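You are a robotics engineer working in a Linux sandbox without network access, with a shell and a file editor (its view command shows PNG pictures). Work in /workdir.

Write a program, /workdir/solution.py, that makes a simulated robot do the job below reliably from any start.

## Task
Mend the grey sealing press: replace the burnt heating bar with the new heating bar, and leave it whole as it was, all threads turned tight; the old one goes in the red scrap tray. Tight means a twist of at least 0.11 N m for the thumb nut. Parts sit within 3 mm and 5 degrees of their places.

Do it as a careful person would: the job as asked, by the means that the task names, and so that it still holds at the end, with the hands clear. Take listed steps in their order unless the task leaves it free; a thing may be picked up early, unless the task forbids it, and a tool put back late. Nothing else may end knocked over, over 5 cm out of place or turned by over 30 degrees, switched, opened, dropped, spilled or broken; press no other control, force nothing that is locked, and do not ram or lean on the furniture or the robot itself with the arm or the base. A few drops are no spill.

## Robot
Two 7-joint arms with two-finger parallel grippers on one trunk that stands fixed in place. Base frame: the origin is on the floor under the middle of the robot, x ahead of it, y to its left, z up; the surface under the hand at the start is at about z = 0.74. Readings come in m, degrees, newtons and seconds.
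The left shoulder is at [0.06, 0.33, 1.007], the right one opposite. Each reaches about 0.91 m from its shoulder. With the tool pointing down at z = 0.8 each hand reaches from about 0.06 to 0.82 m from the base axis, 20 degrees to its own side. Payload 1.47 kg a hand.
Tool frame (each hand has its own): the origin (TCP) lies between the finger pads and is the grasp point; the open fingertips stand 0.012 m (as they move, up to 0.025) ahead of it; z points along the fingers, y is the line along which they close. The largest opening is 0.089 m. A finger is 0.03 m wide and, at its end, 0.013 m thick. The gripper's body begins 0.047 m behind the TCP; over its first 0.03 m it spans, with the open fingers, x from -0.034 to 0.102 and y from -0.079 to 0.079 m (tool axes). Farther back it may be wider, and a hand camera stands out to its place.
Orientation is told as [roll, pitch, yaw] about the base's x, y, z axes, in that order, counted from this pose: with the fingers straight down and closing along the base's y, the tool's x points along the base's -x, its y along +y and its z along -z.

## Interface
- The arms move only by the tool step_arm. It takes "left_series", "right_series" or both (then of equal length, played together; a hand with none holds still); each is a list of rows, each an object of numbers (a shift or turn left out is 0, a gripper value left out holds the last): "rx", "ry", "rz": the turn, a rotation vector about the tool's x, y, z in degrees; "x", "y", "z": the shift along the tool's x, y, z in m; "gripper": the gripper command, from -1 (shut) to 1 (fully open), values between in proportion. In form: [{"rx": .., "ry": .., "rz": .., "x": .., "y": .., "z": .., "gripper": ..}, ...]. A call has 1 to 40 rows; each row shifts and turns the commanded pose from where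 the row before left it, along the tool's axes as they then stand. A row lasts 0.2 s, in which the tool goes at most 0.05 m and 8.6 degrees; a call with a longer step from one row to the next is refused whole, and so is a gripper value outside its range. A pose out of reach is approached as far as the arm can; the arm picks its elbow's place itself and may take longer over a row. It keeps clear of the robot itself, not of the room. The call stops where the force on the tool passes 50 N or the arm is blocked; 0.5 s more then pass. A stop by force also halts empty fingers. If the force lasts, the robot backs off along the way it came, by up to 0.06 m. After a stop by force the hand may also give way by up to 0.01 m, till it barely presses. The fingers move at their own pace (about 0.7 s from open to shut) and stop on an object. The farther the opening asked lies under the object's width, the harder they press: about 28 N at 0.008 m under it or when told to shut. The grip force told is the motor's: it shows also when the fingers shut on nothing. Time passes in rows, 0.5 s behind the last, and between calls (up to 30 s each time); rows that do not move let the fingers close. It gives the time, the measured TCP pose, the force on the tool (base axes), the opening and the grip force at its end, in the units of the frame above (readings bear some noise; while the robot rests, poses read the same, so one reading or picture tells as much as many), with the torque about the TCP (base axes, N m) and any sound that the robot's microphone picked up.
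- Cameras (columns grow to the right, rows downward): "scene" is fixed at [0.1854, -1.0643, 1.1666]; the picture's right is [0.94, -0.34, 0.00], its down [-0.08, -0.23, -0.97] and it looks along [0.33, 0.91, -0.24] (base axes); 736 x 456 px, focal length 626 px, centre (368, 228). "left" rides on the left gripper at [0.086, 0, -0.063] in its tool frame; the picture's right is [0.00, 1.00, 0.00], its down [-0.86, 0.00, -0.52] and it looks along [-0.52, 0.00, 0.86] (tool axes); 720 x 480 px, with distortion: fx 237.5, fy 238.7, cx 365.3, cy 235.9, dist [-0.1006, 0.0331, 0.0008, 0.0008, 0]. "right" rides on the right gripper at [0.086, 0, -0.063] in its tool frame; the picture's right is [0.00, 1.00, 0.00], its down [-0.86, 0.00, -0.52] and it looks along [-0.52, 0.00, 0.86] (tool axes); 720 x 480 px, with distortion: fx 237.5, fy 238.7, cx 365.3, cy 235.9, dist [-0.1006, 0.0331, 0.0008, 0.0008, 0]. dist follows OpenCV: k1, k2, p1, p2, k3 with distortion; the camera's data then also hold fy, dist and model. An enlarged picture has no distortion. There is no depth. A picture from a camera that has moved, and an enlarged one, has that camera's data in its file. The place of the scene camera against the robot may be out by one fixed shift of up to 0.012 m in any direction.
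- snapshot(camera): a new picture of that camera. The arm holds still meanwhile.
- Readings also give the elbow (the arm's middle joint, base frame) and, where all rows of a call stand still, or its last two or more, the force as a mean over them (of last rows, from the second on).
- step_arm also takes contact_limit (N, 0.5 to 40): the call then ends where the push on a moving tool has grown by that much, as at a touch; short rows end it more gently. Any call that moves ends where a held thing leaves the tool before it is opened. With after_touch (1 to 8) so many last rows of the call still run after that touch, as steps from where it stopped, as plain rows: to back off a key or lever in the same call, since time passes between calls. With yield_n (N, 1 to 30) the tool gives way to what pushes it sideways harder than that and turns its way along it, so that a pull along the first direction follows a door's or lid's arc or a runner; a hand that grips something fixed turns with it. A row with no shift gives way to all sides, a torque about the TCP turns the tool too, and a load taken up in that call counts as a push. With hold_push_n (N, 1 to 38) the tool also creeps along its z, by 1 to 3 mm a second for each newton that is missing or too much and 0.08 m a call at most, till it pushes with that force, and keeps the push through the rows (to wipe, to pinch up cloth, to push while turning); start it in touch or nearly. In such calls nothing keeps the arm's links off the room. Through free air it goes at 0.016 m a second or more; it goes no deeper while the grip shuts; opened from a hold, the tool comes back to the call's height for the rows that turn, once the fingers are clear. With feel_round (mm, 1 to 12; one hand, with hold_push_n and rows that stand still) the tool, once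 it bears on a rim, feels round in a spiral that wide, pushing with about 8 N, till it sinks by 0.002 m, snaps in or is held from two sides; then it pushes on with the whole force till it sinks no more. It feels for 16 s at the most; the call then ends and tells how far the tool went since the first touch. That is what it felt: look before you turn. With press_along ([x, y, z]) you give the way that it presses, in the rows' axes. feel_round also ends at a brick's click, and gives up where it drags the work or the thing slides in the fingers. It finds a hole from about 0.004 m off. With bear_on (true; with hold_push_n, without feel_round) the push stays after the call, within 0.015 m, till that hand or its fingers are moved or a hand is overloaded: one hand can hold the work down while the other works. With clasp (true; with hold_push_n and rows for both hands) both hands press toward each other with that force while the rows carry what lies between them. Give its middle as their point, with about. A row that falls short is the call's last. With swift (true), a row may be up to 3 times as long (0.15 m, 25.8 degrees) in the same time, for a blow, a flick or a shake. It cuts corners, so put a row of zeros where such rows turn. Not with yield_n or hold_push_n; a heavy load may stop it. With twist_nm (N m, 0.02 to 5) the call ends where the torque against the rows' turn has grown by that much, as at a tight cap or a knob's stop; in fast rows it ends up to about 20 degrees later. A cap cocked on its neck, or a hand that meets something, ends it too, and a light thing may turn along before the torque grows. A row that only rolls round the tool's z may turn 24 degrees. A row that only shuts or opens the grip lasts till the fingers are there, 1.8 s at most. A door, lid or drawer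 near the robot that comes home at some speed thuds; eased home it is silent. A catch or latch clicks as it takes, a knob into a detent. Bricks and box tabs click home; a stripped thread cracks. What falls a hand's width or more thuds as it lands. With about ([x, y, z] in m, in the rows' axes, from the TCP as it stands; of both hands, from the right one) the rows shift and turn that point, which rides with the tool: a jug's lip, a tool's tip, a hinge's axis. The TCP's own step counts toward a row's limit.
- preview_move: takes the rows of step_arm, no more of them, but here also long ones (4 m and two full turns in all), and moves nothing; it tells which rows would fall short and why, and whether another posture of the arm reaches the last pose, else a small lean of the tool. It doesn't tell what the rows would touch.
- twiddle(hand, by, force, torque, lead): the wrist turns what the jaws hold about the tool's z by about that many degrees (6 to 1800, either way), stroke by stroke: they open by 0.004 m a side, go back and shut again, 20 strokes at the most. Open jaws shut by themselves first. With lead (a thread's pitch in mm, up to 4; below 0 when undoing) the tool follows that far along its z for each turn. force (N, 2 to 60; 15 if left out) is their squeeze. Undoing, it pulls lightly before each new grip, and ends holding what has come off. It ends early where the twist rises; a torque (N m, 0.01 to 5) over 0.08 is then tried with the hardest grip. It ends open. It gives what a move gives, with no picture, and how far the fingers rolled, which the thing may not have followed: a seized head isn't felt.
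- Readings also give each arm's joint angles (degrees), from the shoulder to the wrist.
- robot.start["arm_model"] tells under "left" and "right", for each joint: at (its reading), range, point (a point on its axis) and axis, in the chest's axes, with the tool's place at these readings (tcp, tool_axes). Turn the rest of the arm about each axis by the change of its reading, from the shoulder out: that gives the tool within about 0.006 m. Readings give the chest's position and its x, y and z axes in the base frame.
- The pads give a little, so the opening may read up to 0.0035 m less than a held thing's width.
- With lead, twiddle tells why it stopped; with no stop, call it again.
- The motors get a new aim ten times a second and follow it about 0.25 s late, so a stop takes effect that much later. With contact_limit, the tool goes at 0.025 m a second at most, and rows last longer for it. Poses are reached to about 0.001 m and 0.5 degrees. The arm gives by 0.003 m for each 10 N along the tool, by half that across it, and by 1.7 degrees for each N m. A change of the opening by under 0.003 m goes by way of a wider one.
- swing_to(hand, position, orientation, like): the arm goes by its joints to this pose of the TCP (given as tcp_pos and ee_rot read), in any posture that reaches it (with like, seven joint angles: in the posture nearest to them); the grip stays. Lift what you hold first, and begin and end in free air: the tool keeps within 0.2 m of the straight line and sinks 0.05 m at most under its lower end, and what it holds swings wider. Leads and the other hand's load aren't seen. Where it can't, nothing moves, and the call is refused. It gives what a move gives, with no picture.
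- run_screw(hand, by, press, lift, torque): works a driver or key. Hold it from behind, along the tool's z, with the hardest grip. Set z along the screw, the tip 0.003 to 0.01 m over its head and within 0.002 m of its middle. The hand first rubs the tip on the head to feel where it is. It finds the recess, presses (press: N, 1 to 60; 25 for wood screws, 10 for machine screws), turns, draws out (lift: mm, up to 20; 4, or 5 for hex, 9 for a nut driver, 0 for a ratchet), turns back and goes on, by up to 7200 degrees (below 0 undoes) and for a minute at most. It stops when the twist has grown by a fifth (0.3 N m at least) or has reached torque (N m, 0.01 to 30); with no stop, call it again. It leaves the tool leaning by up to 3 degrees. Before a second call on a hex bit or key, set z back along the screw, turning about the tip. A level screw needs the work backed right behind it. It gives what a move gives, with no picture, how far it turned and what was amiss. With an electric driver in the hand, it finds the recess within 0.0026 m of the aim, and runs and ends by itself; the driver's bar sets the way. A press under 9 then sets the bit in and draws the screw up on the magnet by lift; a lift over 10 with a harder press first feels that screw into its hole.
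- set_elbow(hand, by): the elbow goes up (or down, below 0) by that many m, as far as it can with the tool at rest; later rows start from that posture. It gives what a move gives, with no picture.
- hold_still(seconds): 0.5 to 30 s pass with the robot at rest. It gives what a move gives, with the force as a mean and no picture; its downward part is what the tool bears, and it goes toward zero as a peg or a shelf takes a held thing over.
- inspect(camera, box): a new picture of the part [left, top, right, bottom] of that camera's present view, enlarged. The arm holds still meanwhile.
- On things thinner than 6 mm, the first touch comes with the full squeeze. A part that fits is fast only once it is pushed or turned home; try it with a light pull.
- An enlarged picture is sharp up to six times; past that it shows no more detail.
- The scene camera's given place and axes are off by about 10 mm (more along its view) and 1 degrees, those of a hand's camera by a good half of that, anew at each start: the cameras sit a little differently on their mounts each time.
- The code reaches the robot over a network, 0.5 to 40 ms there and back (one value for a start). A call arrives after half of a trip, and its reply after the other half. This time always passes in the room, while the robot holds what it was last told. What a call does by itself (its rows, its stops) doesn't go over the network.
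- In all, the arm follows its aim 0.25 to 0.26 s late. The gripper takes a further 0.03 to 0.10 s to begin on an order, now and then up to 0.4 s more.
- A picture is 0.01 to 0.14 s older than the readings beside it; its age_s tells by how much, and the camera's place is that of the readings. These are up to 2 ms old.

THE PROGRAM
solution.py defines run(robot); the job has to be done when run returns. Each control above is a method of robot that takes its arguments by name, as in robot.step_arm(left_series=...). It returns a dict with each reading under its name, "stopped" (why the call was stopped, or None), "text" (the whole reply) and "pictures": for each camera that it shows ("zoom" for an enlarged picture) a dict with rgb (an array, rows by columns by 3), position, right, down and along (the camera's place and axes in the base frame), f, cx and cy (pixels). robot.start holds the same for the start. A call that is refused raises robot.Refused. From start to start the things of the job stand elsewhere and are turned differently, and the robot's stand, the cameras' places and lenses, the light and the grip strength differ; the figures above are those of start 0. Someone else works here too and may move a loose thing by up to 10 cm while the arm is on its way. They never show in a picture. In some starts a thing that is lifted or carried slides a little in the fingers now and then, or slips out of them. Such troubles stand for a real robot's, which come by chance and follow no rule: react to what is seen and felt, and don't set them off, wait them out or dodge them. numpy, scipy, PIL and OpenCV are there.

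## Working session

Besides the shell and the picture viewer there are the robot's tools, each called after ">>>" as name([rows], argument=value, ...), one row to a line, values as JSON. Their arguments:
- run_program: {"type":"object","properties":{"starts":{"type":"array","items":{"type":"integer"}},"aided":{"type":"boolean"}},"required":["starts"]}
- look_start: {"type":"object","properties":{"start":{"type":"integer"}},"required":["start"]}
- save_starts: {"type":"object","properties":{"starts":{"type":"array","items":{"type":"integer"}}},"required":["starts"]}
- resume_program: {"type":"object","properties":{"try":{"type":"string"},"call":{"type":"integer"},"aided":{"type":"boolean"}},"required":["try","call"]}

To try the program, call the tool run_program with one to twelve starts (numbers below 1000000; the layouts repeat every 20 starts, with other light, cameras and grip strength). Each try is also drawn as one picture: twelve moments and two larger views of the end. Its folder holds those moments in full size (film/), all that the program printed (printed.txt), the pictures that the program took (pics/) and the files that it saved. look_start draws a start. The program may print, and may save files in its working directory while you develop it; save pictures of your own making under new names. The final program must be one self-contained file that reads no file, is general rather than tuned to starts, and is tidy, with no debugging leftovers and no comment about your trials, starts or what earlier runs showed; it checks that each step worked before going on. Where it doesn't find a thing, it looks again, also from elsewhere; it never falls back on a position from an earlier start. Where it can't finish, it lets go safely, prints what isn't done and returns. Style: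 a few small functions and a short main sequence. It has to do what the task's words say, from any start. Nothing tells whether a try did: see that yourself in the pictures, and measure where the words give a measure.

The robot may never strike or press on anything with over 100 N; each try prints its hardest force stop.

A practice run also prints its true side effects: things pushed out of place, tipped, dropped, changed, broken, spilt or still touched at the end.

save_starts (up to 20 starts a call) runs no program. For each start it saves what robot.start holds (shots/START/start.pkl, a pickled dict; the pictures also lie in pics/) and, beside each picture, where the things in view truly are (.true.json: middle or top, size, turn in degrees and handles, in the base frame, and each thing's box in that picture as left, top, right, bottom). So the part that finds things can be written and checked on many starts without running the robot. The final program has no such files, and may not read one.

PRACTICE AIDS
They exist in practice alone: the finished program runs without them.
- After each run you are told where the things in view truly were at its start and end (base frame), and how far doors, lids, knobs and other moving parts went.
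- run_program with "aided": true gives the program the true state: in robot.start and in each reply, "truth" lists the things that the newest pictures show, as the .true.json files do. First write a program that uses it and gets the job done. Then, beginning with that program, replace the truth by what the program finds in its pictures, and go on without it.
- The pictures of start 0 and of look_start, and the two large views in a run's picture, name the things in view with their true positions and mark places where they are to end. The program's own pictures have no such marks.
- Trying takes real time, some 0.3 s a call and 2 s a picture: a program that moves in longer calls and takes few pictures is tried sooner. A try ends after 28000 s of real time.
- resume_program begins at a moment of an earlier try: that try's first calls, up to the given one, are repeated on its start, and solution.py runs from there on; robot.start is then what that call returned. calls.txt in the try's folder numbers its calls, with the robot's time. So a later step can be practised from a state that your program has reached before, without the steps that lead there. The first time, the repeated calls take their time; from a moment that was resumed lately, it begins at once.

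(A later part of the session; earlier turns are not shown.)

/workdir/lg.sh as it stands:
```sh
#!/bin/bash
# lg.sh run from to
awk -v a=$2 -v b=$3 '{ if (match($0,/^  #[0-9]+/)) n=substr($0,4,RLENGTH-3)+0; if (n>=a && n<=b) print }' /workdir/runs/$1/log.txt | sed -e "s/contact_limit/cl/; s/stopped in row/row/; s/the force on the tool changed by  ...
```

>>> run_program(starts=[452,440,441,444,455,472,460,461], aided=true)

```text
start 452: the program ran to its end; ended at 855 s after 466 calls; force stops 0; side effects: none; picture: runs/041_start452/film.png
truly, at the start (base frame, m): grey press body middle [0.586, 0.072, 0.789], turned -107.0 degrees; new heating bar middle [0.399, -0.007, 0.756], turned -92.0 degrees; cloth cover middle [0.584, 0.051, 0.798], turned -107.0 degrees; press arm middle [0.588, 0.066, 0.827], turned -107.0 degrees; thumb nut middle [0.617, 0.162, 0.803], turned -107.0 degrees; thumb nut middle [0.551, -0.06, 0.803], turned -107.0 degrees; scrap tray top [0.58, -0.211, 0.744], turned 172.0 degrees; yellow sample cone middle [0.437, 0.315, 0.806], turned -90.0 degrees; blue sample cone middle [0.513, 0.315, 0.806], turned -90.0 degrees; red sample cone middle [0.589, 0.315, 0.806], turned -90.0 degrees; cone carrier middle [0.551, 0.315, 0.782], turned -90.0 degrees; card rest middle [0.399, -0.007, 0.746], turned -92.0 degrees; green sample cone middle [0.665, 0.315, 0.806], turned -90.0 degrees; toothpick pot middle [0.426, 0.47, 0.769], turned -90.0 degrees; red scrap tray middle [0.58, -0.211, 0.751], turned 172.0 degrees
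truly, at the end (base frame, m): grey press body middle [0.586, 0.072, 0.789], turned -107.0 degrees; new heating bar middle [0.399, -0.007, 0.756], turned -92.0 degrees; cloth cover middle [0.584, 0.052, 0.798], turned -107.0 degrees; press arm middle [0.419, -0.167, 0.762], turned -105.0 degrees; thumb nut middle [0.577, 0.253, 0.748], turned -87.0 degrees; thumb nut middle [0.551, -0.06, 0.803], turned -107.0 degrees; scrap tray top [0.58, -0.211, 0.744], turned 172.0 degrees; yellow sample cone middle [0.438, 0.315, 0.806], turned -89.0 degrees; toothpick pot middle [0.426, 0.47, 0.769], turned -90.0 degrees; blue sample cone middle [0.515, 0.319, 0.806], turned -96.0 degrees; green t-shirt middle [0.406, -0.585, 0.762]; red sample cone middle [0.59, 0.317, 0.806], turned -89.0 degrees; cone carrier middle [0.552, 0.317, 0.782], turned -89.0 degrees; stand plinth middle [0.587, 0.53, 0.752], turned -90.0 degrees; green sample cone middle [0.666, 0.318, 0.806], turned -89.0 degrees; red checked tea towel middle [0.643, -0.567, 0.759]
[#157] dumped thumb nut [564.  246.5 810. ] [0. 0. 0.]
[#201] the left hand fell short: stopped in row 11 (left hand): the force on the tool changed by as much as was asked; the commanded pose now lies on the row's line, as far along as the tool got; trying again
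[#236] the left hand fell short: stopped in row 11 (left hand): the force on the tool changed by as much as was asked; the commanded pose now lies on the row's line, as far along as the tool got; trying again
[#273] the left hand fell short: stopped in row 11 (left hand): the force on the tool changed by as much as was asked; the commanded pose now lies on the row's line, as far along as the tool got; trying again
[#308] the left hand fell short: stopped in row 11 (left hand): the force on the tool changed by as much as was asked; the commanded pose now lies on the row's line, as far along as the tool got; trying again
[#345] the left hand fell short: stopped in row 11 (left hand): the force on the tool changed by as much as was asked; the commanded pose now lies on the row's line, as far along as the tool got; trying again
[#383] the fingers met something on their way; trying again
[#420] the left hand fell short: stopped in row 11 (left hand): the force on the tool changed by as much as was asked; the commanded pose now lies on the row's line, as far along as the tool got; trying again
[#460] The press is not mended: the fingers met something on their way.

start 440: the program ran to its end; ended at 866 s after 522 calls; force stops 0; side effects: none; picture: runs/041_start440/film.png
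truly, at the start (base frame, m): grey press body middle [0.619, 0.068, 0.789], turned -82.0 degrees; new heating bar middle [0.484, 0.02, 0.756], turned -79.0 degrees; cloth cover middle [0.626, 0.049, 0.798], turned -82.0 degrees; press arm middle [0.624, 0.064, 0.827], turned -82.0 degrees; thumb nut middle [0.609, 0.164, 0.803], turned -82.0 degrees; thumb nut middle [0.643, -0.066, 0.803], turned -82.0 degrees; scrap tray top [0.567, -0.23, 0.744], turned 178.0 degrees; yellow sample cone middle [0.437, 0.315, 0.806], turned -90.0 degrees; blue sample cone middle [0.513, 0.315, 0.806], turned -90.0 degrees; red sample cone middle [0.589, 0.315, 0.806], turned -90.0 degrees; cone carrier middle [0.551, 0.315, 0.782], turned -90.0 degrees; green sample cone middle [0.665, 0.315, 0.806], turned -90.0 degrees; toothpick pot middle [0.426, 0.47, 0.769], turned -90.0 degrees; card rest middle [0.484, 0.02, 0.746], turned -79.0 degrees; red scrap tray middle [0.567, -0.23, 0.751], turned 178.0 degrees
truly, at the end (base frame, m): grey press body middle [0.619, 0.068, 0.789], turned -82.0 degrees; new heating bar middle [0.484, 0.02, 0.756], turned -79.0 degrees; cloth cover middle [0.626, 0.049, 0.798], turned -82.0 degrees; press arm middle [0.583, -0.41, 0.762], turned -5.0 degrees; thumb nut middle [0.476, 0.153, 0.748], turned -40.0 degrees; thumb nut middle [0.643, -0.066, 0.803], turned -82.0 degrees; scrap tray top [0.567, -0.23, 0.744], turned 178.0 degrees; yellow sample cone middle [0.437, 0.315, 0.806], turned -90.0 degrees; toothpick pot middle [0.426, 0.47, 0.769], turned -90.0 degrees; blue sample cone middle [0.512, 0.317, 0.806], turned -90.0 degrees; green t-shirt middle [0.406, -0.585, 0.762]; red sample cone middle [0.589, 0.315, 0.806], turned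 -90.0 degrees; cone carrier middle [0.551, 0.315, 0.782], turned -90.0 degrees; stand plinth middle [0.587, 0.53, 0.752], turned -90.0 degrees; green sample cone middle [0.665, 0.315, 0.806], turned -90.0 degrees; red checked tea towel middle [0.643, -0.567, 0.759]
[#152] dumped thumb nut [527.7 227.9 810. ] [0. 0. 0.]
[#212] parked [([0.476, 0.154, 0.748], -71.0, 0), ([0.643, -0.066, 0.803], -82.0, 0)]
[#230] dumped thumb nut [525.6 209.5 810. ] [0. 0. 0.]
[#286] parked [([0.476, 0.154, 0.748], -69.0, 0), ([0.643, -0.066, 0.803], -82.0, 0)]
[#304] dumped thumb nut [524.3 240.1 810. ] [0. 0. 0.]
[#351] the fingers met something on their way; trying again
[#386] the left hand fell short: stopped in row 11 (left hand): the force on the tool changed by as much as was asked; the commanded pose now lies on the row's line, as far along as the tool got; trying again
[#438] parked [([0.476, 0.154, 0.748], -49.0, 0), ([0.643, -0.066, 0.803], -82.0, 0)]
[#456] dumped thumb nut [532.9 222.8 810. ] [0. 0. 0.]
[#519] parked [([0.476, 0.153, 0.748], -40.0, 0), ([0.643, -0.066, 0.803], -82.0, 0)]
[#519] The press is mended, and the burnt bar is in the scrap tray.

start 441: the program crashed; ended at 456 s after 292 calls; force stops 0; side effects: none; picture: runs/041_start441/film.png
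truly, at the start (base frame, m): grey press body middle [0.537, 0.102, 0.789], turned -77.0 degrees; new heating bar middle [0.385, 0.078, 0.756], turned -96.0 degrees; cloth cover middle [0.546, 0.083, 0.798], turned -77.0 degrees; press arm middle [0.542, 0.098, 0.827], turned -77.0 degrees; thumb nut middle [0.52, 0.196, 0.803], turned -77.0 degrees; thumb nut middle [0.572, -0.03, 0.803], turned -77.0 degrees; scrap tray top [0.496, -0.171, 0.744], turned 162.0 degrees; yellow sample cone middle [0.387, 0.365, 0.806], turned -90.0 degrees; blue sample cone middle [0.463, 0.365, 0.806], turned -90.0 degrees; red sample cone middle [0.539, 0.365, 0.806], turned -90.0 degrees; red scrap tray middle [0.496, -0.171, 0.751], turned 162.0 degrees; card rest middle [0.385, 0.078, 0.746], turned -96.0 degrees; cone carrier middle [0.501, 0.365, 0.782], turned -90.0 degrees; green sample cone middle [0.615, 0.365, 0.806], turned -90.0 degrees; leaflet middle [0.789, -0.05, 0.873], turned -93.0 degrees; toothpick pot middle [0.376, 0.52, 0.769], turned -90.0 degrees
truly, at the end (base frame, m): grey press body middle [0.537, 0.102, 0.789], turned -77.0 degrees; new heating bar middle [0.385, 0.078, 0.756], turned -96.0 degrees; cloth cover middle [0.545, 0.083, 0.798], turned -77.0 degrees; press arm middle [0.538, -0.363, 0.762], turned -5.0 degrees; thumb nut middle [0.494, -0.073, 0.748], turned 8.0 degrees; thumb nut middle [0.572, -0.03, 0.803], turned -77.0 degrees; scrap tray top [0.496, -0.171, 0.744], turned 162.0 degrees; red scrap tray middle [0.496, -0.171, 0.751], turned 162.0 degrees; yellow sample cone middle [0.387, 0.365, 0.806], turned -90.0 degrees; blue sample cone middle [0.463, 0.365, 0.806], turned -90.0 degrees; card rest middle [0.385, 0.078,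 0.746], turned -96.0 degrees; leaflet middle [0.789, -0.05, 0.873], turned -93.0 degrees; toothpick pot middle [0.376, 0.52, 0.769], turned -90.0 degrees; red sample cone middle [0.539, 0.365, 0.806], turned -90.0 degrees; cone carrier middle [0.501, 0.365, 0.782], turned -90.0 degrees; green sample cone middle [0.615, 0.365, 0.806], turned -90.0 degrees
[#156] dumped thumb nut [449.7 271.5 810. ] [0. 0. 0.]
[#205] something is in the way of the thumb nut; trying again
[#209] something is in the way of the thumb nut; trying again
[#242] the fingers met something on their way; trying again
[#292] parked [([0.494, -0.073, 0.748], 8.0, 0), ([0.572, -0.03, 0.803], -77.0, 0)]
Traceback (most recent call last):
  File "solution.py", line 1512, in run
    try: _run(s)
         ~~~~^^^
  File "solution.py", line 1409, in run
    mend(bench)
    ~~~~^^^^^^^
  File "solution.py", line 1533, in mend
    persist(dump, bench, part)
    ~~~~~~~^^^^^^^^^^^^^^^^^^^
  File "solution.py", line 1338, in persist
    return step(bench, *arguments)
  File "solution.py", line 1523, in dump
    else: spot = pose(rng.uniform(0.44, corner[0] - 0.03), line + rng.uniform(-0.01, 0.01), 0.79)
                      ~~~~~~~~~~~^^^^^^^^^^^^^^^^^^^^^^^^
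  File "numpy/random/_generator.pyx", line 1098, in numpy.random._generator.Generator.uniform
  File "numpy/random/_common.pyx", line 635, in numpy.random._common.cont
  File "numpy/random/_common.pyx", line 433, in numpy.random._common.check_constraint
ValueError: high - low < 0

start 444: the program ran to its end; ended at 649 s after 402 calls; force stops 0; side effects: none; picture: runs/041_start444/film.png
truly, at the start (base frame, m): grey press body middle [0.612, 0.032, 0.789], turned -88.0 degrees; new heating bar middle [0.491, 0.153, 0.756], turned -75.0 degrees; cloth cover middle [0.616, 0.012, 0.798], turned -88.0 degrees; press arm middle [0.616, 0.027, 0.827], turned -88.0 degrees; thumb nut middle [0.612, 0.128, 0.803], turned -88.0 degrees; thumb nut middle [0.621, -0.104, 0.803], turned -88.0 degrees; scrap tray top [0.434, -0.154, 0.744], turned -90.0 degrees; yellow sample cone middle [0.437, 0.315, 0.806], turned -90.0 degrees; blue sample cone middle [0.513, 0.315, 0.806], turned -90.0 degrees; card rest middle [0.491, 0.153, 0.746], turned -75.0 degrees; red sample cone middle [0.589, 0.315, 0.806], turned -90.0 degrees; cone carrier middle [0.551, 0.315, 0.782], turned -90.0 degrees; green sample cone middle [0.665, 0.315, 0.806], turned -90.0 degrees; red scrap tray middle [0.434, -0.154, 0.751], turned -90.0 degrees; toothpick pot middle [0.426, 0.47, 0.769], turned -90.0 degrees
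truly, at the end (base frame, m): grey press body middle [0.612, 0.032, 0.789], turned -88.0 degrees; new heating bar middle [0.491, 0.153, 0.756], turned -75.0 degrees; cloth cover middle [0.617, 0.012, 0.798], turned -88.0 degrees; press arm middle [0.582, -0.414, 0.762], turned -5.0 degrees; thumb nut middle [0.487, 0.026, 0.748], turned -72.0 degrees; thumb nut middle [0.621, -0.104, 0.803], turned -88.0 degrees; scrap tray top [0.434, -0.154, 0.744], turned -90.0 degrees; yellow sample cone middle [0.438, 0.318, 0.806], turned -90.0 degrees; toothpick pot middle [0.426, 0.47, 0.769], turned -90.0 degrees; blue sample cone middle [0.515, 0.318, 0.806], turned -90.0 degrees; green t-shirt middle [0.406, -0.585, 0.762]; red sample cone middle [0.59, 0.317, 0.806], turned -90.0 degrees; cone carrier middle [0.552, 0.317, 0.782], turned -90.0 degrees; stand plinth middle [0.587, 0.53, 0.752], turned -90.0 degrees; green sample cone middle [0.666, 0.317, 0.806], turned -90.0 degrees; red checked tea towel middle [0.643, -0.567, 0.759]
[#155] dumped thumb nut [555.6 179.8 810. ] [0. 0. 0.]
[#193] parked [([0.486, 0.027, 0.748], -68.0, 0), ([0.621, -0.104, 0.803], -88.0, 0)]
[#213] dumped thumb nut [444.5 249.1 790. ] [0. 0. 0.]
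[#267] parked [([0.487, 0.026, 0.748], -40.0, 0), ([0.621, -0.104, 0.803], -88.0, 0)]
[#285] dumped thumb nut [533.9 201.  810. ] [0. 0. 0.]
[#339] parked [([0.486, 0.026, 0.748], -96.0, 0), ([0.621, -0.104, 0.803], -88.0, 0)]
[#358] dumped thumb nut [498.4 253.2 790. ] [0. 0. 0.]
[#399] parked [([0.487, 0.026, 0.748], -72.0, 0), ([0.621, -0.104, 0.803], -88.0, 0)]
[#399] The press is mended, and the burnt bar is in the scrap tray.

start 455: the program ran to its end; ended at 1065 s after 703 calls; force stops 0; side effects: none; picture: runs/041_start455/film.png
truly, at the start (base frame, m): grey press body middle [0.535, 0.07, 0.789], turned -98.0 degrees; new heating bar middle [0.358, 0.16, 0.756], turned -80.0 degrees; cloth cover middle [0.536, 0.05, 0.798], turned -98.0 degrees; press arm middle [0.538, 0.065, 0.827], turned -98.0 degrees; thumb nut middle [0.553, 0.165, 0.803], turned -98.0 degrees; thumb nut middle [0.52, -0.065, 0.803], turned -98.0 degrees; scrap tray top [0.385, -0.085, 0.744], turned -87.0 degrees; red sample cone middle [0.539, 0.365, 0.806], turned -90.0 degrees; green sample cone middle [0.615, 0.365, 0.806], turned -90.0 degrees; blue sample cone middle [0.463, 0.365, 0.806], turned -90.0 degrees; cone carrier middle [0.501, 0.365, 0.782], turned -90.0 degrees; yellow sample cone middle [0.387, 0.365, 0.806], turned -90.0 degrees; red scrap tray middle [0.385, -0.085, 0.751], turned -87.0 degrees; toothpick pot middle [0.376, 0.52, 0.769], turned -90.0 degrees; stand plinth middle [0.537, 0.58, 0.752], turned -90.0 degrees; leaflet middle [0.759, -0.06, 0.873], turned -88.0 degrees
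truly, at the end (base frame, m): grey press body middle [0.536, 0.07, 0.789], turned -98.0 degrees; new heating bar middle [0.358, 0.16, 0.756], turned -80.0 degrees; cloth cover middle [0.537, 0.05, 0.798], turned -98.0 degrees; press arm middle [0.538, -0.361, 0.762], turned -5.0 degrees; thumb nut middle [0.424, 0.194, 0.748], turned -15.0 degrees; thumb nut middle [0.52, -0.065, 0.803], turned -98.0 degrees; scrap tray top [0.385, -0.085, 0.744], turned -87.0 degrees; yellow sample cone middle [0.387, 0.365, 0.806], turned -90.0 degrees; blue sample cone middle [0.463, 0.365, 0.806], turned -89.0 degrees; toothpick pot middle [0.376, 0.52, 0.769], turned -90.0 degrees; red sample cone middle [0.539, 0.365, 0.806], turned -90.0 degrees; green t-shirt middle [0.356, -0.535, 0.762]; cone carrier middle [0.501, 0.365, 0.782], turned -90.0 degrees; green sample cone middle [0.615, 0.365, 0.806], turned -90.0 degrees; stand plinth middle [0.537, 0.58, 0.752], turned -90.0 degrees; red checked tea towel middle [0.593, -0.517, 0.759]
[#160] dumped thumb nut [502.6 228.  810. ] [0. 0. 0.]
[#179] parked [([0.463, 0.138, 0.748], 75.0, 0), ([0.52, -0.065, 0.803], -98.0, 0)]
[#191] the fingers missed the thumb nut; trying again
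[#227] dumped thumb nut [504.3 230.4 810. ] [0. 0. 0.]
[#265] parked [([0.452, 0.146, 0.748], 175.0, 0), ([0.52, -0.065, 0.803], -98.0, 0)]
[#283] dumped thumb nut [488.8 253.5 810. ] [0. 0. 0.]
[#329] the fingers met something on their way; trying again
[#354] the fingers met something on their way; trying again
[#379] the fingers met something on their way; trying again
[#403] the fingers met something on their way; trying again
[#427] the fingers met something on their way; trying again
[#453] the fingers met something on their way; trying again
[#533] parked [([0.42, 0.188, 0.748], -174.0, 0), ([0.52, -0.065, 0.803], -98.0, 0)]
[#552] dumped thumb nut [491.6 291.  790. ] [0. 0. 0.]
[#597] the fingers met something on their way; trying again
[#622] the fingers met something on their way; trying again
[#700] parked [([0.424, 0.194, 0.748], -15.0, 0), ([0.52, -0.065, 0.803], -98.0, 0)]
[#700] The press is mended, and the burnt bar is in the scrap tray.

start 472: the program ran to its end; ended at 1218 s after 660 calls; force stops 0; side effects: none; picture: runs/041_start472/film.png
truly, at the start (base frame, m): grey press body middle [0.586, 0.072, 0.789], turned -107.0 degrees; new heating bar middle [0.399, -0.007, 0.756], turned -92.0 degrees; cloth cover middle [0.584, 0.051, 0.798], turned -107.0 degrees; press arm middle [0.588, 0.066, 0.827], turned -107.0 degrees; thumb nut middle [0.617, 0.162, 0.803], turned -107.0 degrees; thumb nut middle [0.551, -0.06, 0.803], turned -107.0 degrees; scrap tray top [0.58, -0.211, 0.744], turned 172.0 degrees; yellow sample cone middle [0.437, 0.315, 0.806], turned -90.0 degrees; blue sample cone middle [0.513, 0.315, 0.806], turned -90.0 degrees; red sample cone middle [0.589, 0.315, 0.806], turned -90.0 degrees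; cone carrier middle [0.551, 0.315, 0.782], turned -90.0 degrees; red scrap tray middle [0.58, -0.211, 0.751], turned 172.0 degrees; card rest middle [0.399, -0.007, 0.746], turned -92.0 degrees; green sample cone middle [0.665, 0.315, 0.806], turned -90.0 degrees; toothpick pot middle [0.426, 0.47, 0.769], turned -90.0 degrees
truly, at the end (base frame, m): grey press body middle [0.588, 0.071, 0.789], turned -107.0 degrees; new heating bar middle [0.399, -0.007, 0.756], turned -92.0 degrees; cloth cover middle [0.585, 0.051, 0.798], turned -107.0 degrees; press arm middle [0.57, -0.414, 0.762], turned 0.0 degrees; thumb nut middle [0.522, 0.144, 0.748], turned 103.0 degrees; thumb nut middle [0.551, -0.06, 0.803], turned -107.0 degrees; scrap tray top [0.58, -0.211, 0.744], turned 172.0 degrees; yellow sample cone middle [0.439, 0.316, 0.806], turned -90.0 degrees; toothpick pot middle [0.426, 0.47, 0.769], turned -90.0 degrees; blue sample cone middle [0.515, 0.317, 0.806], turned -89.0 degrees; green t-shirt middle [0.406, -0.585, 0.762]; red sample cone middle [0.591, 0.317, 0.806], turned -90.0 degrees; cone carrier middle [0.553, 0.316, 0.782], turned -90.0 degrees; stand plinth middle [0.587, 0.53, 0.752], turned -90.0 degrees; green sample cone middle [0.667, 0.317, 0.806], turned -90.0 degrees; red checked tea towel middle [0.643, -0.567, 0.759]
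[#161] dumped thumb nut [536.8 260.  790. ] [0. 0. 0.]
[#208] parked [([0.525, 0.142, 0.748], 172.0, 0), ([0.551, -0.06, 0.803], -107.0, 0)]
[#227] dumped thumb nut [568.9 228.  810. ] [0. 0. 0.]
[#295] the left hand fell short: stopped in row 11 (left hand): the force on the tool changed by as much as was asked; the commanded pose now lies on the row's line, as far along as the tool got; trying again
[#347] parked [([0.523, 0.142, 0.748], -46.0, 0), ([0.551, -0.06, 0.803], -107.0, 0)]
[#365] dumped thumb nut [515.5 251.8 790. ] [0. 0. 0.]
[#403] parked [([0.523, 0.142, 0.748], -18.0, 0), ([0.551, -0.06, 0.803], -107.0, 0)]
[#421] dumped thumb nut [564.6 231.1 810. ] [0. 0. 0.]
[#471] the fingers met something on their way; trying again
[#533] the fingers met something on their way; trying again
[#570] the fingers met something on their way; trying again
[#605] the left hand fell short: stopped in row 11 (left hand): the force on the tool changed by as much as was asked; the commanded pose now lies on the row's line, as far along as the tool got; trying again
[#656] parked [([0.522, 0.144, 0.748], 103.0, 0), ([0.551, -0.06, 0.803], -107.0, 0)]
[#656] The press is mended, and the burnt bar is in the scrap tray.

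start 460: the program ran to its end; ended at 895 s after 555 calls; force stops 0; side effects: none; picture: runs/041_start460/film.png
truly, at the start (base frame, m): grey press body middle [0.619, 0.068, 0.789], turned -82.0 degrees; new heating bar middle [0.484, 0.02, 0.756], turned -79.0 degrees; cloth cover middle [0.626, 0.049, 0.798], turned -82.0 degrees; press arm middle [0.624, 0.064, 0.827], turned -82.0 degrees; thumb nut middle [0.609, 0.164, 0.803], turned -82.0 degrees; thumb nut middle [0.643, -0.066, 0.803], turned -82.0 degrees; scrap tray top [0.567, -0.23, 0.744], turned 178.0 degrees; yellow sample cone middle [0.437, 0.315, 0.806], turned -90.0 degrees; blue sample cone middle [0.513, 0.315, 0.806], turned -90.0 degrees; red sample cone middle [0.589, 0.315, 0.806], turned -90.0 degrees; cone carrier middle [0.551, 0.315, 0.782], turned -90.0 degrees; red scrap tray middle [0.567, -0.23, 0.751], turned 178.0 degrees; card rest middle [0.484, 0.02, 0.746], turned -79.0 degrees; green sample cone middle [0.665, 0.315, 0.806], turned -90.0 degrees; toothpick pot middle [0.426, 0.47, 0.769], turned -90.0 degrees
truly, at the end (base frame, m): grey press body middle [0.619, 0.069, 0.789], turned -82.0 degrees; new heating bar middle [0.484, 0.02, 0.756], turned -79.0 degrees; cloth cover middle [0.626, 0.049, 0.798], turned -82.0 degrees; press arm middle [0.587, -0.414, 0.762], turned 0.0 degrees; thumb nut middle [0.472, 0.152, 0.748], turned -142.0 degrees; thumb nut middle [0.643, -0.065, 0.803], turned -82.0 degrees; scrap tray top [0.567, -0.23, 0.744], turned 178.0 degrees; yellow sample cone middle [0.436, 0.316, 0.806], turned -90.0 degrees; toothpick pot middle [0.426, 0.47, 0.769], turned -90.0 degrees; blue sample cone middle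 [0.513, 0.317, 0.806], turned -90.0 degrees; green t-shirt middle [0.406, -0.585, 0.762]; red sample cone middle [0.589, 0.315, 0.806], turned -90.0 degrees; cone carrier middle [0.551, 0.315, 0.782], turned -90.0 degrees; stand plinth middle [0.587, 0.53, 0.752], turned -90.0 degrees; green sample cone middle [0.665, 0.315, 0.806], turned -90.0 degrees; red checked tea towel middle [0.643, -0.567, 0.759]
[#161] dumped thumb nut [462.3 259.5 790. ] [0. 0. 0.]
[#209] parked [([0.468, 0.152, 0.748], -80.0, 0), ([0.643, -0.065, 0.803], -82.0, 0)]
[#228] dumped thumb nut [457.9 261.9 790. ] [0. 0. 0.]
[#265] the thumb nut slipped out of the left hand; trying again
[#367] parked [([0.448, 0.147, 0.748], -151.0, 0), ([0.643, -0.065, 0.803], -82.0, 0)]
[#386] dumped thumb nut [524.2 245.8 810. ] [0. 0. 0.]
[#432] the fingers met something on their way; trying again
[#484] parked [([0.478, 0.151, 0.748], -132.0, 0), ([0.643, -0.065, 0.803], -82.0, 0)]
[#503] dumped thumb nut [514.9 258.8 790. ] [0. 0. 0.]
[#551] parked [([0.472, 0.152, 0.748], -142.0, 0), ([0.643, -0.065, 0.803], -82.0, 0)]
[#551] The press is mended, and the burnt bar is in the scrap tray.

start 461: the program crashed; ended at 84 s after 64 calls; force stops 0; side effects: none; picture: runs/041_start461/film.png
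truly, at the start (base frame, m): grey press body middle [0.537, 0.101, 0.789], turned -77.0 degrees; new heating bar middle [0.385, 0.078, 0.756], turned -96.0 degrees; cloth cover middle [0.546, 0.083, 0.798], turned -77.0 degrees; press arm middle [0.542, 0.097, 0.827], turned -77.0 degrees; thumb nut middle [0.52, 0.196, 0.803], turned -77.0 degrees; thumb nut middle [0.572, -0.03, 0.803], turned -77.0 degrees; scrap tray top [0.496, -0.171, 0.744], turned 162.0 degrees; yellow sample cone middle [0.387, 0.365, 0.806], turned -90.0 degrees; blue sample cone middle [0.463, 0.365, 0.806], turned -90.0 degrees; red sample cone middle [0.539, 0.365, 0.806], turned -90.0 degrees; red scrap tray middle [0.496, -0.171, 0.751], turned 162.0 degrees; cone carrier middle [0.501, 0.365, 0.782], turned -90.0 degrees; card rest middle [0.385, 0.078, 0.746], turned -96.0 degrees; green sample cone middle [0.615, 0.365, 0.806], turned -90.0 degrees; toothpick pot middle [0.376, 0.52, 0.769], turned -90.0 degrees
truly, at the end (base frame, m): grey press body middle [0.537, 0.101, 0.789], turned -77.0 degrees; new heating bar middle [0.385, 0.078, 0.756], turned -96.0 degrees; cloth cover middle [0.546, 0.083, 0.798], turned -77.0 degrees; press arm middle [0.522, -0.361, 0.762], turned -5.0 degrees; thumb nut middle [0.52, 0.196, 0.803], turned -77.0 degrees; thumb nut middle [0.572, -0.03, 0.803], turned -77.0 degrees; scrap tray top [0.496, -0.171, 0.744], turned 162.0 degrees; card rest middle [0.385, 0.078, 0.746], turned -96.0 degrees; leaflet middle [0.789, -0.05, 0.873], turned -93.0 degrees; red scrap tray middle [0.496, -0.171, 0.751], turned 162.0 degrees; green t-shirt middle [0.356, -0.535, 0.762]; red sample cone middle [0.539, 0.365, 0.806], turned -90.0 degrees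; green sample cone middle [0.615, 0.365, 0.806], turned -90.0 degrees; blue sample cone middle [0.463, 0.365, 0.806], turned -90.0 degrees; cone carrier middle [0.501, 0.365, 0.782], turned -90.0 degrees; yellow sample cone middle [0.387, 0.365, 0.806], turned -90.0 degrees
Traceback (most recent call last):
  File "solution.py", line 1512, in run
    try: _run(s)
         ~~~~^^^
  File "solution.py", line 1409, in run
    mend(bench)
    ~~~~^^^^^^^
  File "solution.py", line 1533, in mend
    persist(dump, bench, part)
    ~~~~~~~^^^^^^^^^^^^^^^^^^^
  File "solution.py", line 1338, in persist
    return step(bench, *arguments)
  File "solution.py", line 1523, in dump
    else: spot = pose(rng.uniform(0.44, corner[0] - 0.03), line + rng.uniform(-0.01, 0.01), 0.79)
                      ~~~~~~~~~~~^^^^^^^^^^^^^^^^^^^^^^^^
  File "numpy/random/_generator.pyx", line 1098, in numpy.random._generator.Generator.uniform
  File "numpy/random/_common.pyx", line 635, in numpy.random._common.cont
  File "numpy/random/_common.pyx", line 433, in numpy.random._common.check_constraint
ValueError: high - low < 0
```

```bash
cd /workdir; f(){ ./lg.sh $1 $2 $3 260 | grep "STEP pick\|PEER\|STEP rake\|STOP\|PRINT" | sed -e "s/ Tz=.*STOP/ STOP/; s/thumb nut/nut/g; s/, (\[0\.[0-9]* *, -0\.0[0-9]*, 0.803\].*//; s/t=[0-9.]* //" | cut -c1-170; }; f 041_start452 157 470; echo; f 041_start455 283 533
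```

```text
PRINT dumped nut [564. 246.5 810.] [0. 0. 0.]
STEP rake #176 ['nut [566.1 245.4 740.] [0. -0. 100.]']
 #180 l 21 {'cl': 3} p=[0.5595 0.2355 0.7812] r=[-25.1 -0.1 115.1] F=[0. -0.7 -0.5] STOP row 16 (left hand): force
STEP pick #198 ['left', 'nut [566.5 248.5 740.] [0. -0. 100.]', '[567.5 242.6 771.5] [0. -0. 100.]']
 #201 l 11 {'cl': 10} p=[0.5689 0.2437 0.8151] r=[-1.1 0.5 100.1] F=[-2.4 1.2 3.2] STOP row 11 (left hand): force
PRINT the left hand fell short: row 11 (left hand): force
STEP rake #211 ['nut [566.5 248.8 740.] [-0. -0. 100.]']
 #215 l 21 {'cl': 3} p=[0.5657 0.2323 0.7811] r=[-25. -0.2 129.8] F=[-0.2 0.1 0.5] STOP row 16 (left hand): force
STEP pick #233 ['left', 'nut [568.3 251.8 740.] [0. -0. 100.]', '[570.2 240.9 771.5] [0. -0. 100.]']
 #236 l 11 {'cl': 10} p=[0.5738 0.241 0.8155] r=[-1. 0.3 99.8] F=[-1.1 0.7 1.9] STOP row 11 (left hand): force
PRINT the left hand fell short: row 11 (left hand): force
STEP rake #246 ['nut [568.5 251.9 740.] [-0. 0. 100.]']
 #250 l 21 {'cl': 3} p=[0.5589 0.2434 0.7814] r=[-25. 0.1 100.1] F=[0.2 -1. 1.1] STOP row 17 (left hand): force
STEP pick #270 ['left', 'nut [572.4 250.4 740.] [0. -0. 100.]', '[573.4 244.5 771.5] [0. -0. 100.]']
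 #273 l 11 {'cl': 10} p=[0.5784 0.2439 0.8157] r=[-1.2 0.2 100.3] F=[-1. 0.5 1.2] STOP row 11 (left hand): force
PRINT the left hand fell short: row 11 (left hand): force
STEP rake #283 ['nut [572.2 250.3 740.] [-0. -0. 100.]']
 #287 l 21 {'cl': 3} p=[0.565 0.2413 0.7813] r=[-24.8 0. 114.9] F=[0.2 -0.9 1.2] STOP row 17 (left hand): force
STEP pick #305 ['left', 'nut [574.4 250.6 740.] [-0. -0. 100.]', '[576.3 239.8 771.5] [-0. -0. 100.]']
 #308 l 11 {'cl': 10} p=[0.5773 0.2398 0.8163] r=[-0.4 0.2 100.1] F=[-1.3 0.8 1.9] STOP row 11 (left hand): force
PRINT the left hand fell short: row 11 (left hand): force
STEP rake #318 ['nut [574.4 250.4 740.] [0. -0. 100.]']
 #322 l 21 {'cl': 3} p=[0.563 0.24 0.7878] r=[-24.7 -0.2 84.9] F=[-0.3 0.4 -0.4] STOP row 13 (left hand): force
STEP pick #342 ['left', 'nut [574.4 250.4 740.] [0. -0. 100.]', '[574.4 250.4 771.5] [0. -0. 85.]']
 #345 l 11 {'cl': 10} p=[0.5801 0.2504 0.8159] r=[-0.9 0.3 85.] F=[-1.1 -0.2 2.8] STOP row 11 (left hand): force
PRINT the left hand fell short: row 11 (left hand): force
STEP rake #355 ['nut [574.4 250.4 740.] [0. -0. 100.]']
 #359 l 21 {'cl': 3} p=[0.5639 0.2382 0.7869] r=[-24.8 0. 85.2] F=[0.7 -0.9 0.3] STOP row 15 (left hand): force
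STEP pick #377 ['left', 'nut [574.4 250.4 740.] [0. -0. 100.]', '[581.5 242. 771.5] [-0. -0. 130.]']
 #383 l 7 {'cl': 6} p=[0.5806 0.2435 0.7785] r=[0.1 0.2 129.7] F=[0.4 -0.8 0.3] STOP row 7 (left hand): force
PRINT the fingers met something on their way; trying again
STEP rake #393 ['nut [574.4 250.6 740.] [0. -0. 100.]']
 #397 l 21 {'cl': 3} p=[0.571 0.2378 0.7813] r=[-25.2 -0.1 130.] F=[0.4 0.8 0.9] STOP row 17 (left hand): force
STEP pick #417 ['left', 'nut [576.7 253.3 740.] [0. -0. 100.]', '[578.6 242.5 771.5] [0. -0. 100.]']
 #420 l 11 {'cl': 10} p=[0.5807 0.2433 0.8156] r=[-0.8 0.3 100.2] F=[-1.3 -0.1 2.2] STOP row 11 (left hand): force
PRINT the left hand fell short: row 11 (left hand): force
STEP rake #430 ['nut [576.9 253.5 740.] [0. -0. 100.]']
 #434 l 21 {'cl': 3} p=[0.5661 0.2454 0.7848] r=[-25. -0.3 100.1] F=[-0.4 -0.2 -0.7] STOP row 15 (left hand): force
STEP pick #452 ['left', 'nut [576.7 253.4 740.] [0. -0. 100.]', '[579.2 248. 771.5] [0. -0. 115.]']
 #460 l 7 {'cl': 6} p=[0.5796 0.2468 0.778] r=[-0.2 0. 115.] F=[-0.6 -0.4 1.2] STOP row 7 (left hand): force
PRINT The press is not mended: the fingers met something on their way.

PRINT dumped nut [488.8 253.5 810.] [0. 0. 0.]
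PEER [444.7 279.5 740.] [0. 0. -111.8] 90 [([0.445, 0.281, 0.748], -45.0, 180)
STEP pick #323 ['left', 'nut lie 90 [444.7 279.5 740.] [0. 0. -111.8]', '[444.7 279.5 771.5] [0. 0. -96.8]']
 #329 l 7 {'cl': 6} p=[0.4451 0.2799 0.7894] r=[0. 0.4 -96.8] F=[-1.1 -0.6 1.4] STOP row 4 (left hand): force
PRINT the fingers met something on their way; trying again
PEER [444.8 279.5 740.] [0. 0. -112.7] 90 [([0.445, 0.281, 0.748], -45.0, 180)
STEP pick #348 ['left', 'nut lie 90 [444.8 279.5 740.] [0. 0. -112.7]', '[442.4 274. 771.5] [0. 0. -112.7]']
 #354 l 7 {'cl': 6} p=[0.4424 0.2744 0.7895] r=[0.1 0.3 -112.6] F=[-1. -0.3 1.9] STOP row 5 (left hand): force
PRINT the fingers met something on their way; trying again
PEER [444.4 279.5 740.] [0. 0. -110.6] 90 [([0.445, 0.281, 0.748], -45.0, 180)
STEP pick #373 ['left', 'nut lie 90 [444.4 279.5 740.] [0. 0. -110.6]', '[445. 285.4 771.5] [0. 0. -95.6]']
 #379 l 7 {'cl': 6} p=[0.4448 0.2861 0.7899] r=[0.2 0.3 -95.4] F=[-0.5 -0.7 0.1] STOP row 4 (left hand): force
PRINT the fingers met something on their way; trying again
PEER [444.3 279.4 740.] [0. 0. -109.5] 90 [([0.445, 0.281, 0.748], -45.0, 180)
STEP pick #398 ['left', 'nut lie 90 [444.3 279.4 740.] [0. 0. -109.5]', '[440.7 269. 771.5] [0. 0. -109.5]']
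 #403 l 7 {'cl': 6} p=[0.4412 0.2691 0.7895] r=[0.2 0.6 -109.3] F=[-0.4 0.6 -0.4] STOP row 4 (left hand): force
PRINT the fingers met something on their way; trying again
PEER [444.5 279.4 740.] [0. 0. -114.7] 90 [([0.445, 0.281, 0.748], -45.0, 180)
STEP pick #422 ['left', 'nut lie 90 [444.5 279.4 740.] [0. 0. -114.7]', '[445.1 273.4 771.5] [0. 0. -84.7]']
 #427 l 7 {'cl': 6} p=[0.4458 0.2737 0.7903] r=[0.1 0.3 -84.6] F=[0.4 -0.1 0.3] STOP row 4 (left hand): force
PRINT the fingers met something on their way; trying again
PEER [444.5 279.4 740.] [0. 0. -110.] 90 [([0.445, 0.281, 0.748], -45.0, 180)
STEP pick #446 ['left', 'nut lie 90 [444.5 279.4 740.] [0. 0. -110.]', '[446.4 268.6 771.5] [0. 0. -80.]']
 #453 l 7 {'cl': 6} p=[0.4467 0.2685 0.79] r=[0.1 0.1 -79.9] F=[-1. 0.2 0.3] STOP row 4 (left hand): force
PRINT the fingers met something on their way; trying again
PEER [444.6 279.2 740.] [0. 0. -114.6] 90 [([0.445, 0.281, 0.748], -45.0, 180)
STEP pick #474 ['left', 'nut lie 90 [444.6 279.2 740.] [0. 0. -114.6]', '[449.2 272.6 770.1] [0. -20. 125.4]']
 #484 l 17 {'cl': 4} p=[0.42 0.1871 0.7685] r=[-0.1 50. -135.] F=[0.4 0.4 0.6] STOP row 10 (left hand): force
PEER [424.7 198.6 740.] [0. 0. -134.7] 90 [([0.425, 0.2, 0.752], 135.0, 90)
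STEP pick #502 ['left', 'nut lie 90 [424.7 198.6 740.] [0. 0. -134.7]', '[430.4 204.3 770.1] [0. -20. -134.7]']
 #513 l 17 {'cl': 4} p=[0.4141 0.1809 0.7677] r=[0. 50. -135.1] F=[-0.4 -0.3 1.2] STOP row 10 (left hand): force
PEER [420.4 191.2 740.] [0. 0. 86.3] 180 [([0.42, 0.188, 0.748], -174.0, 0)
PRINT parked [([0.42, 0.188, 0.748], -174.0, 0)
```

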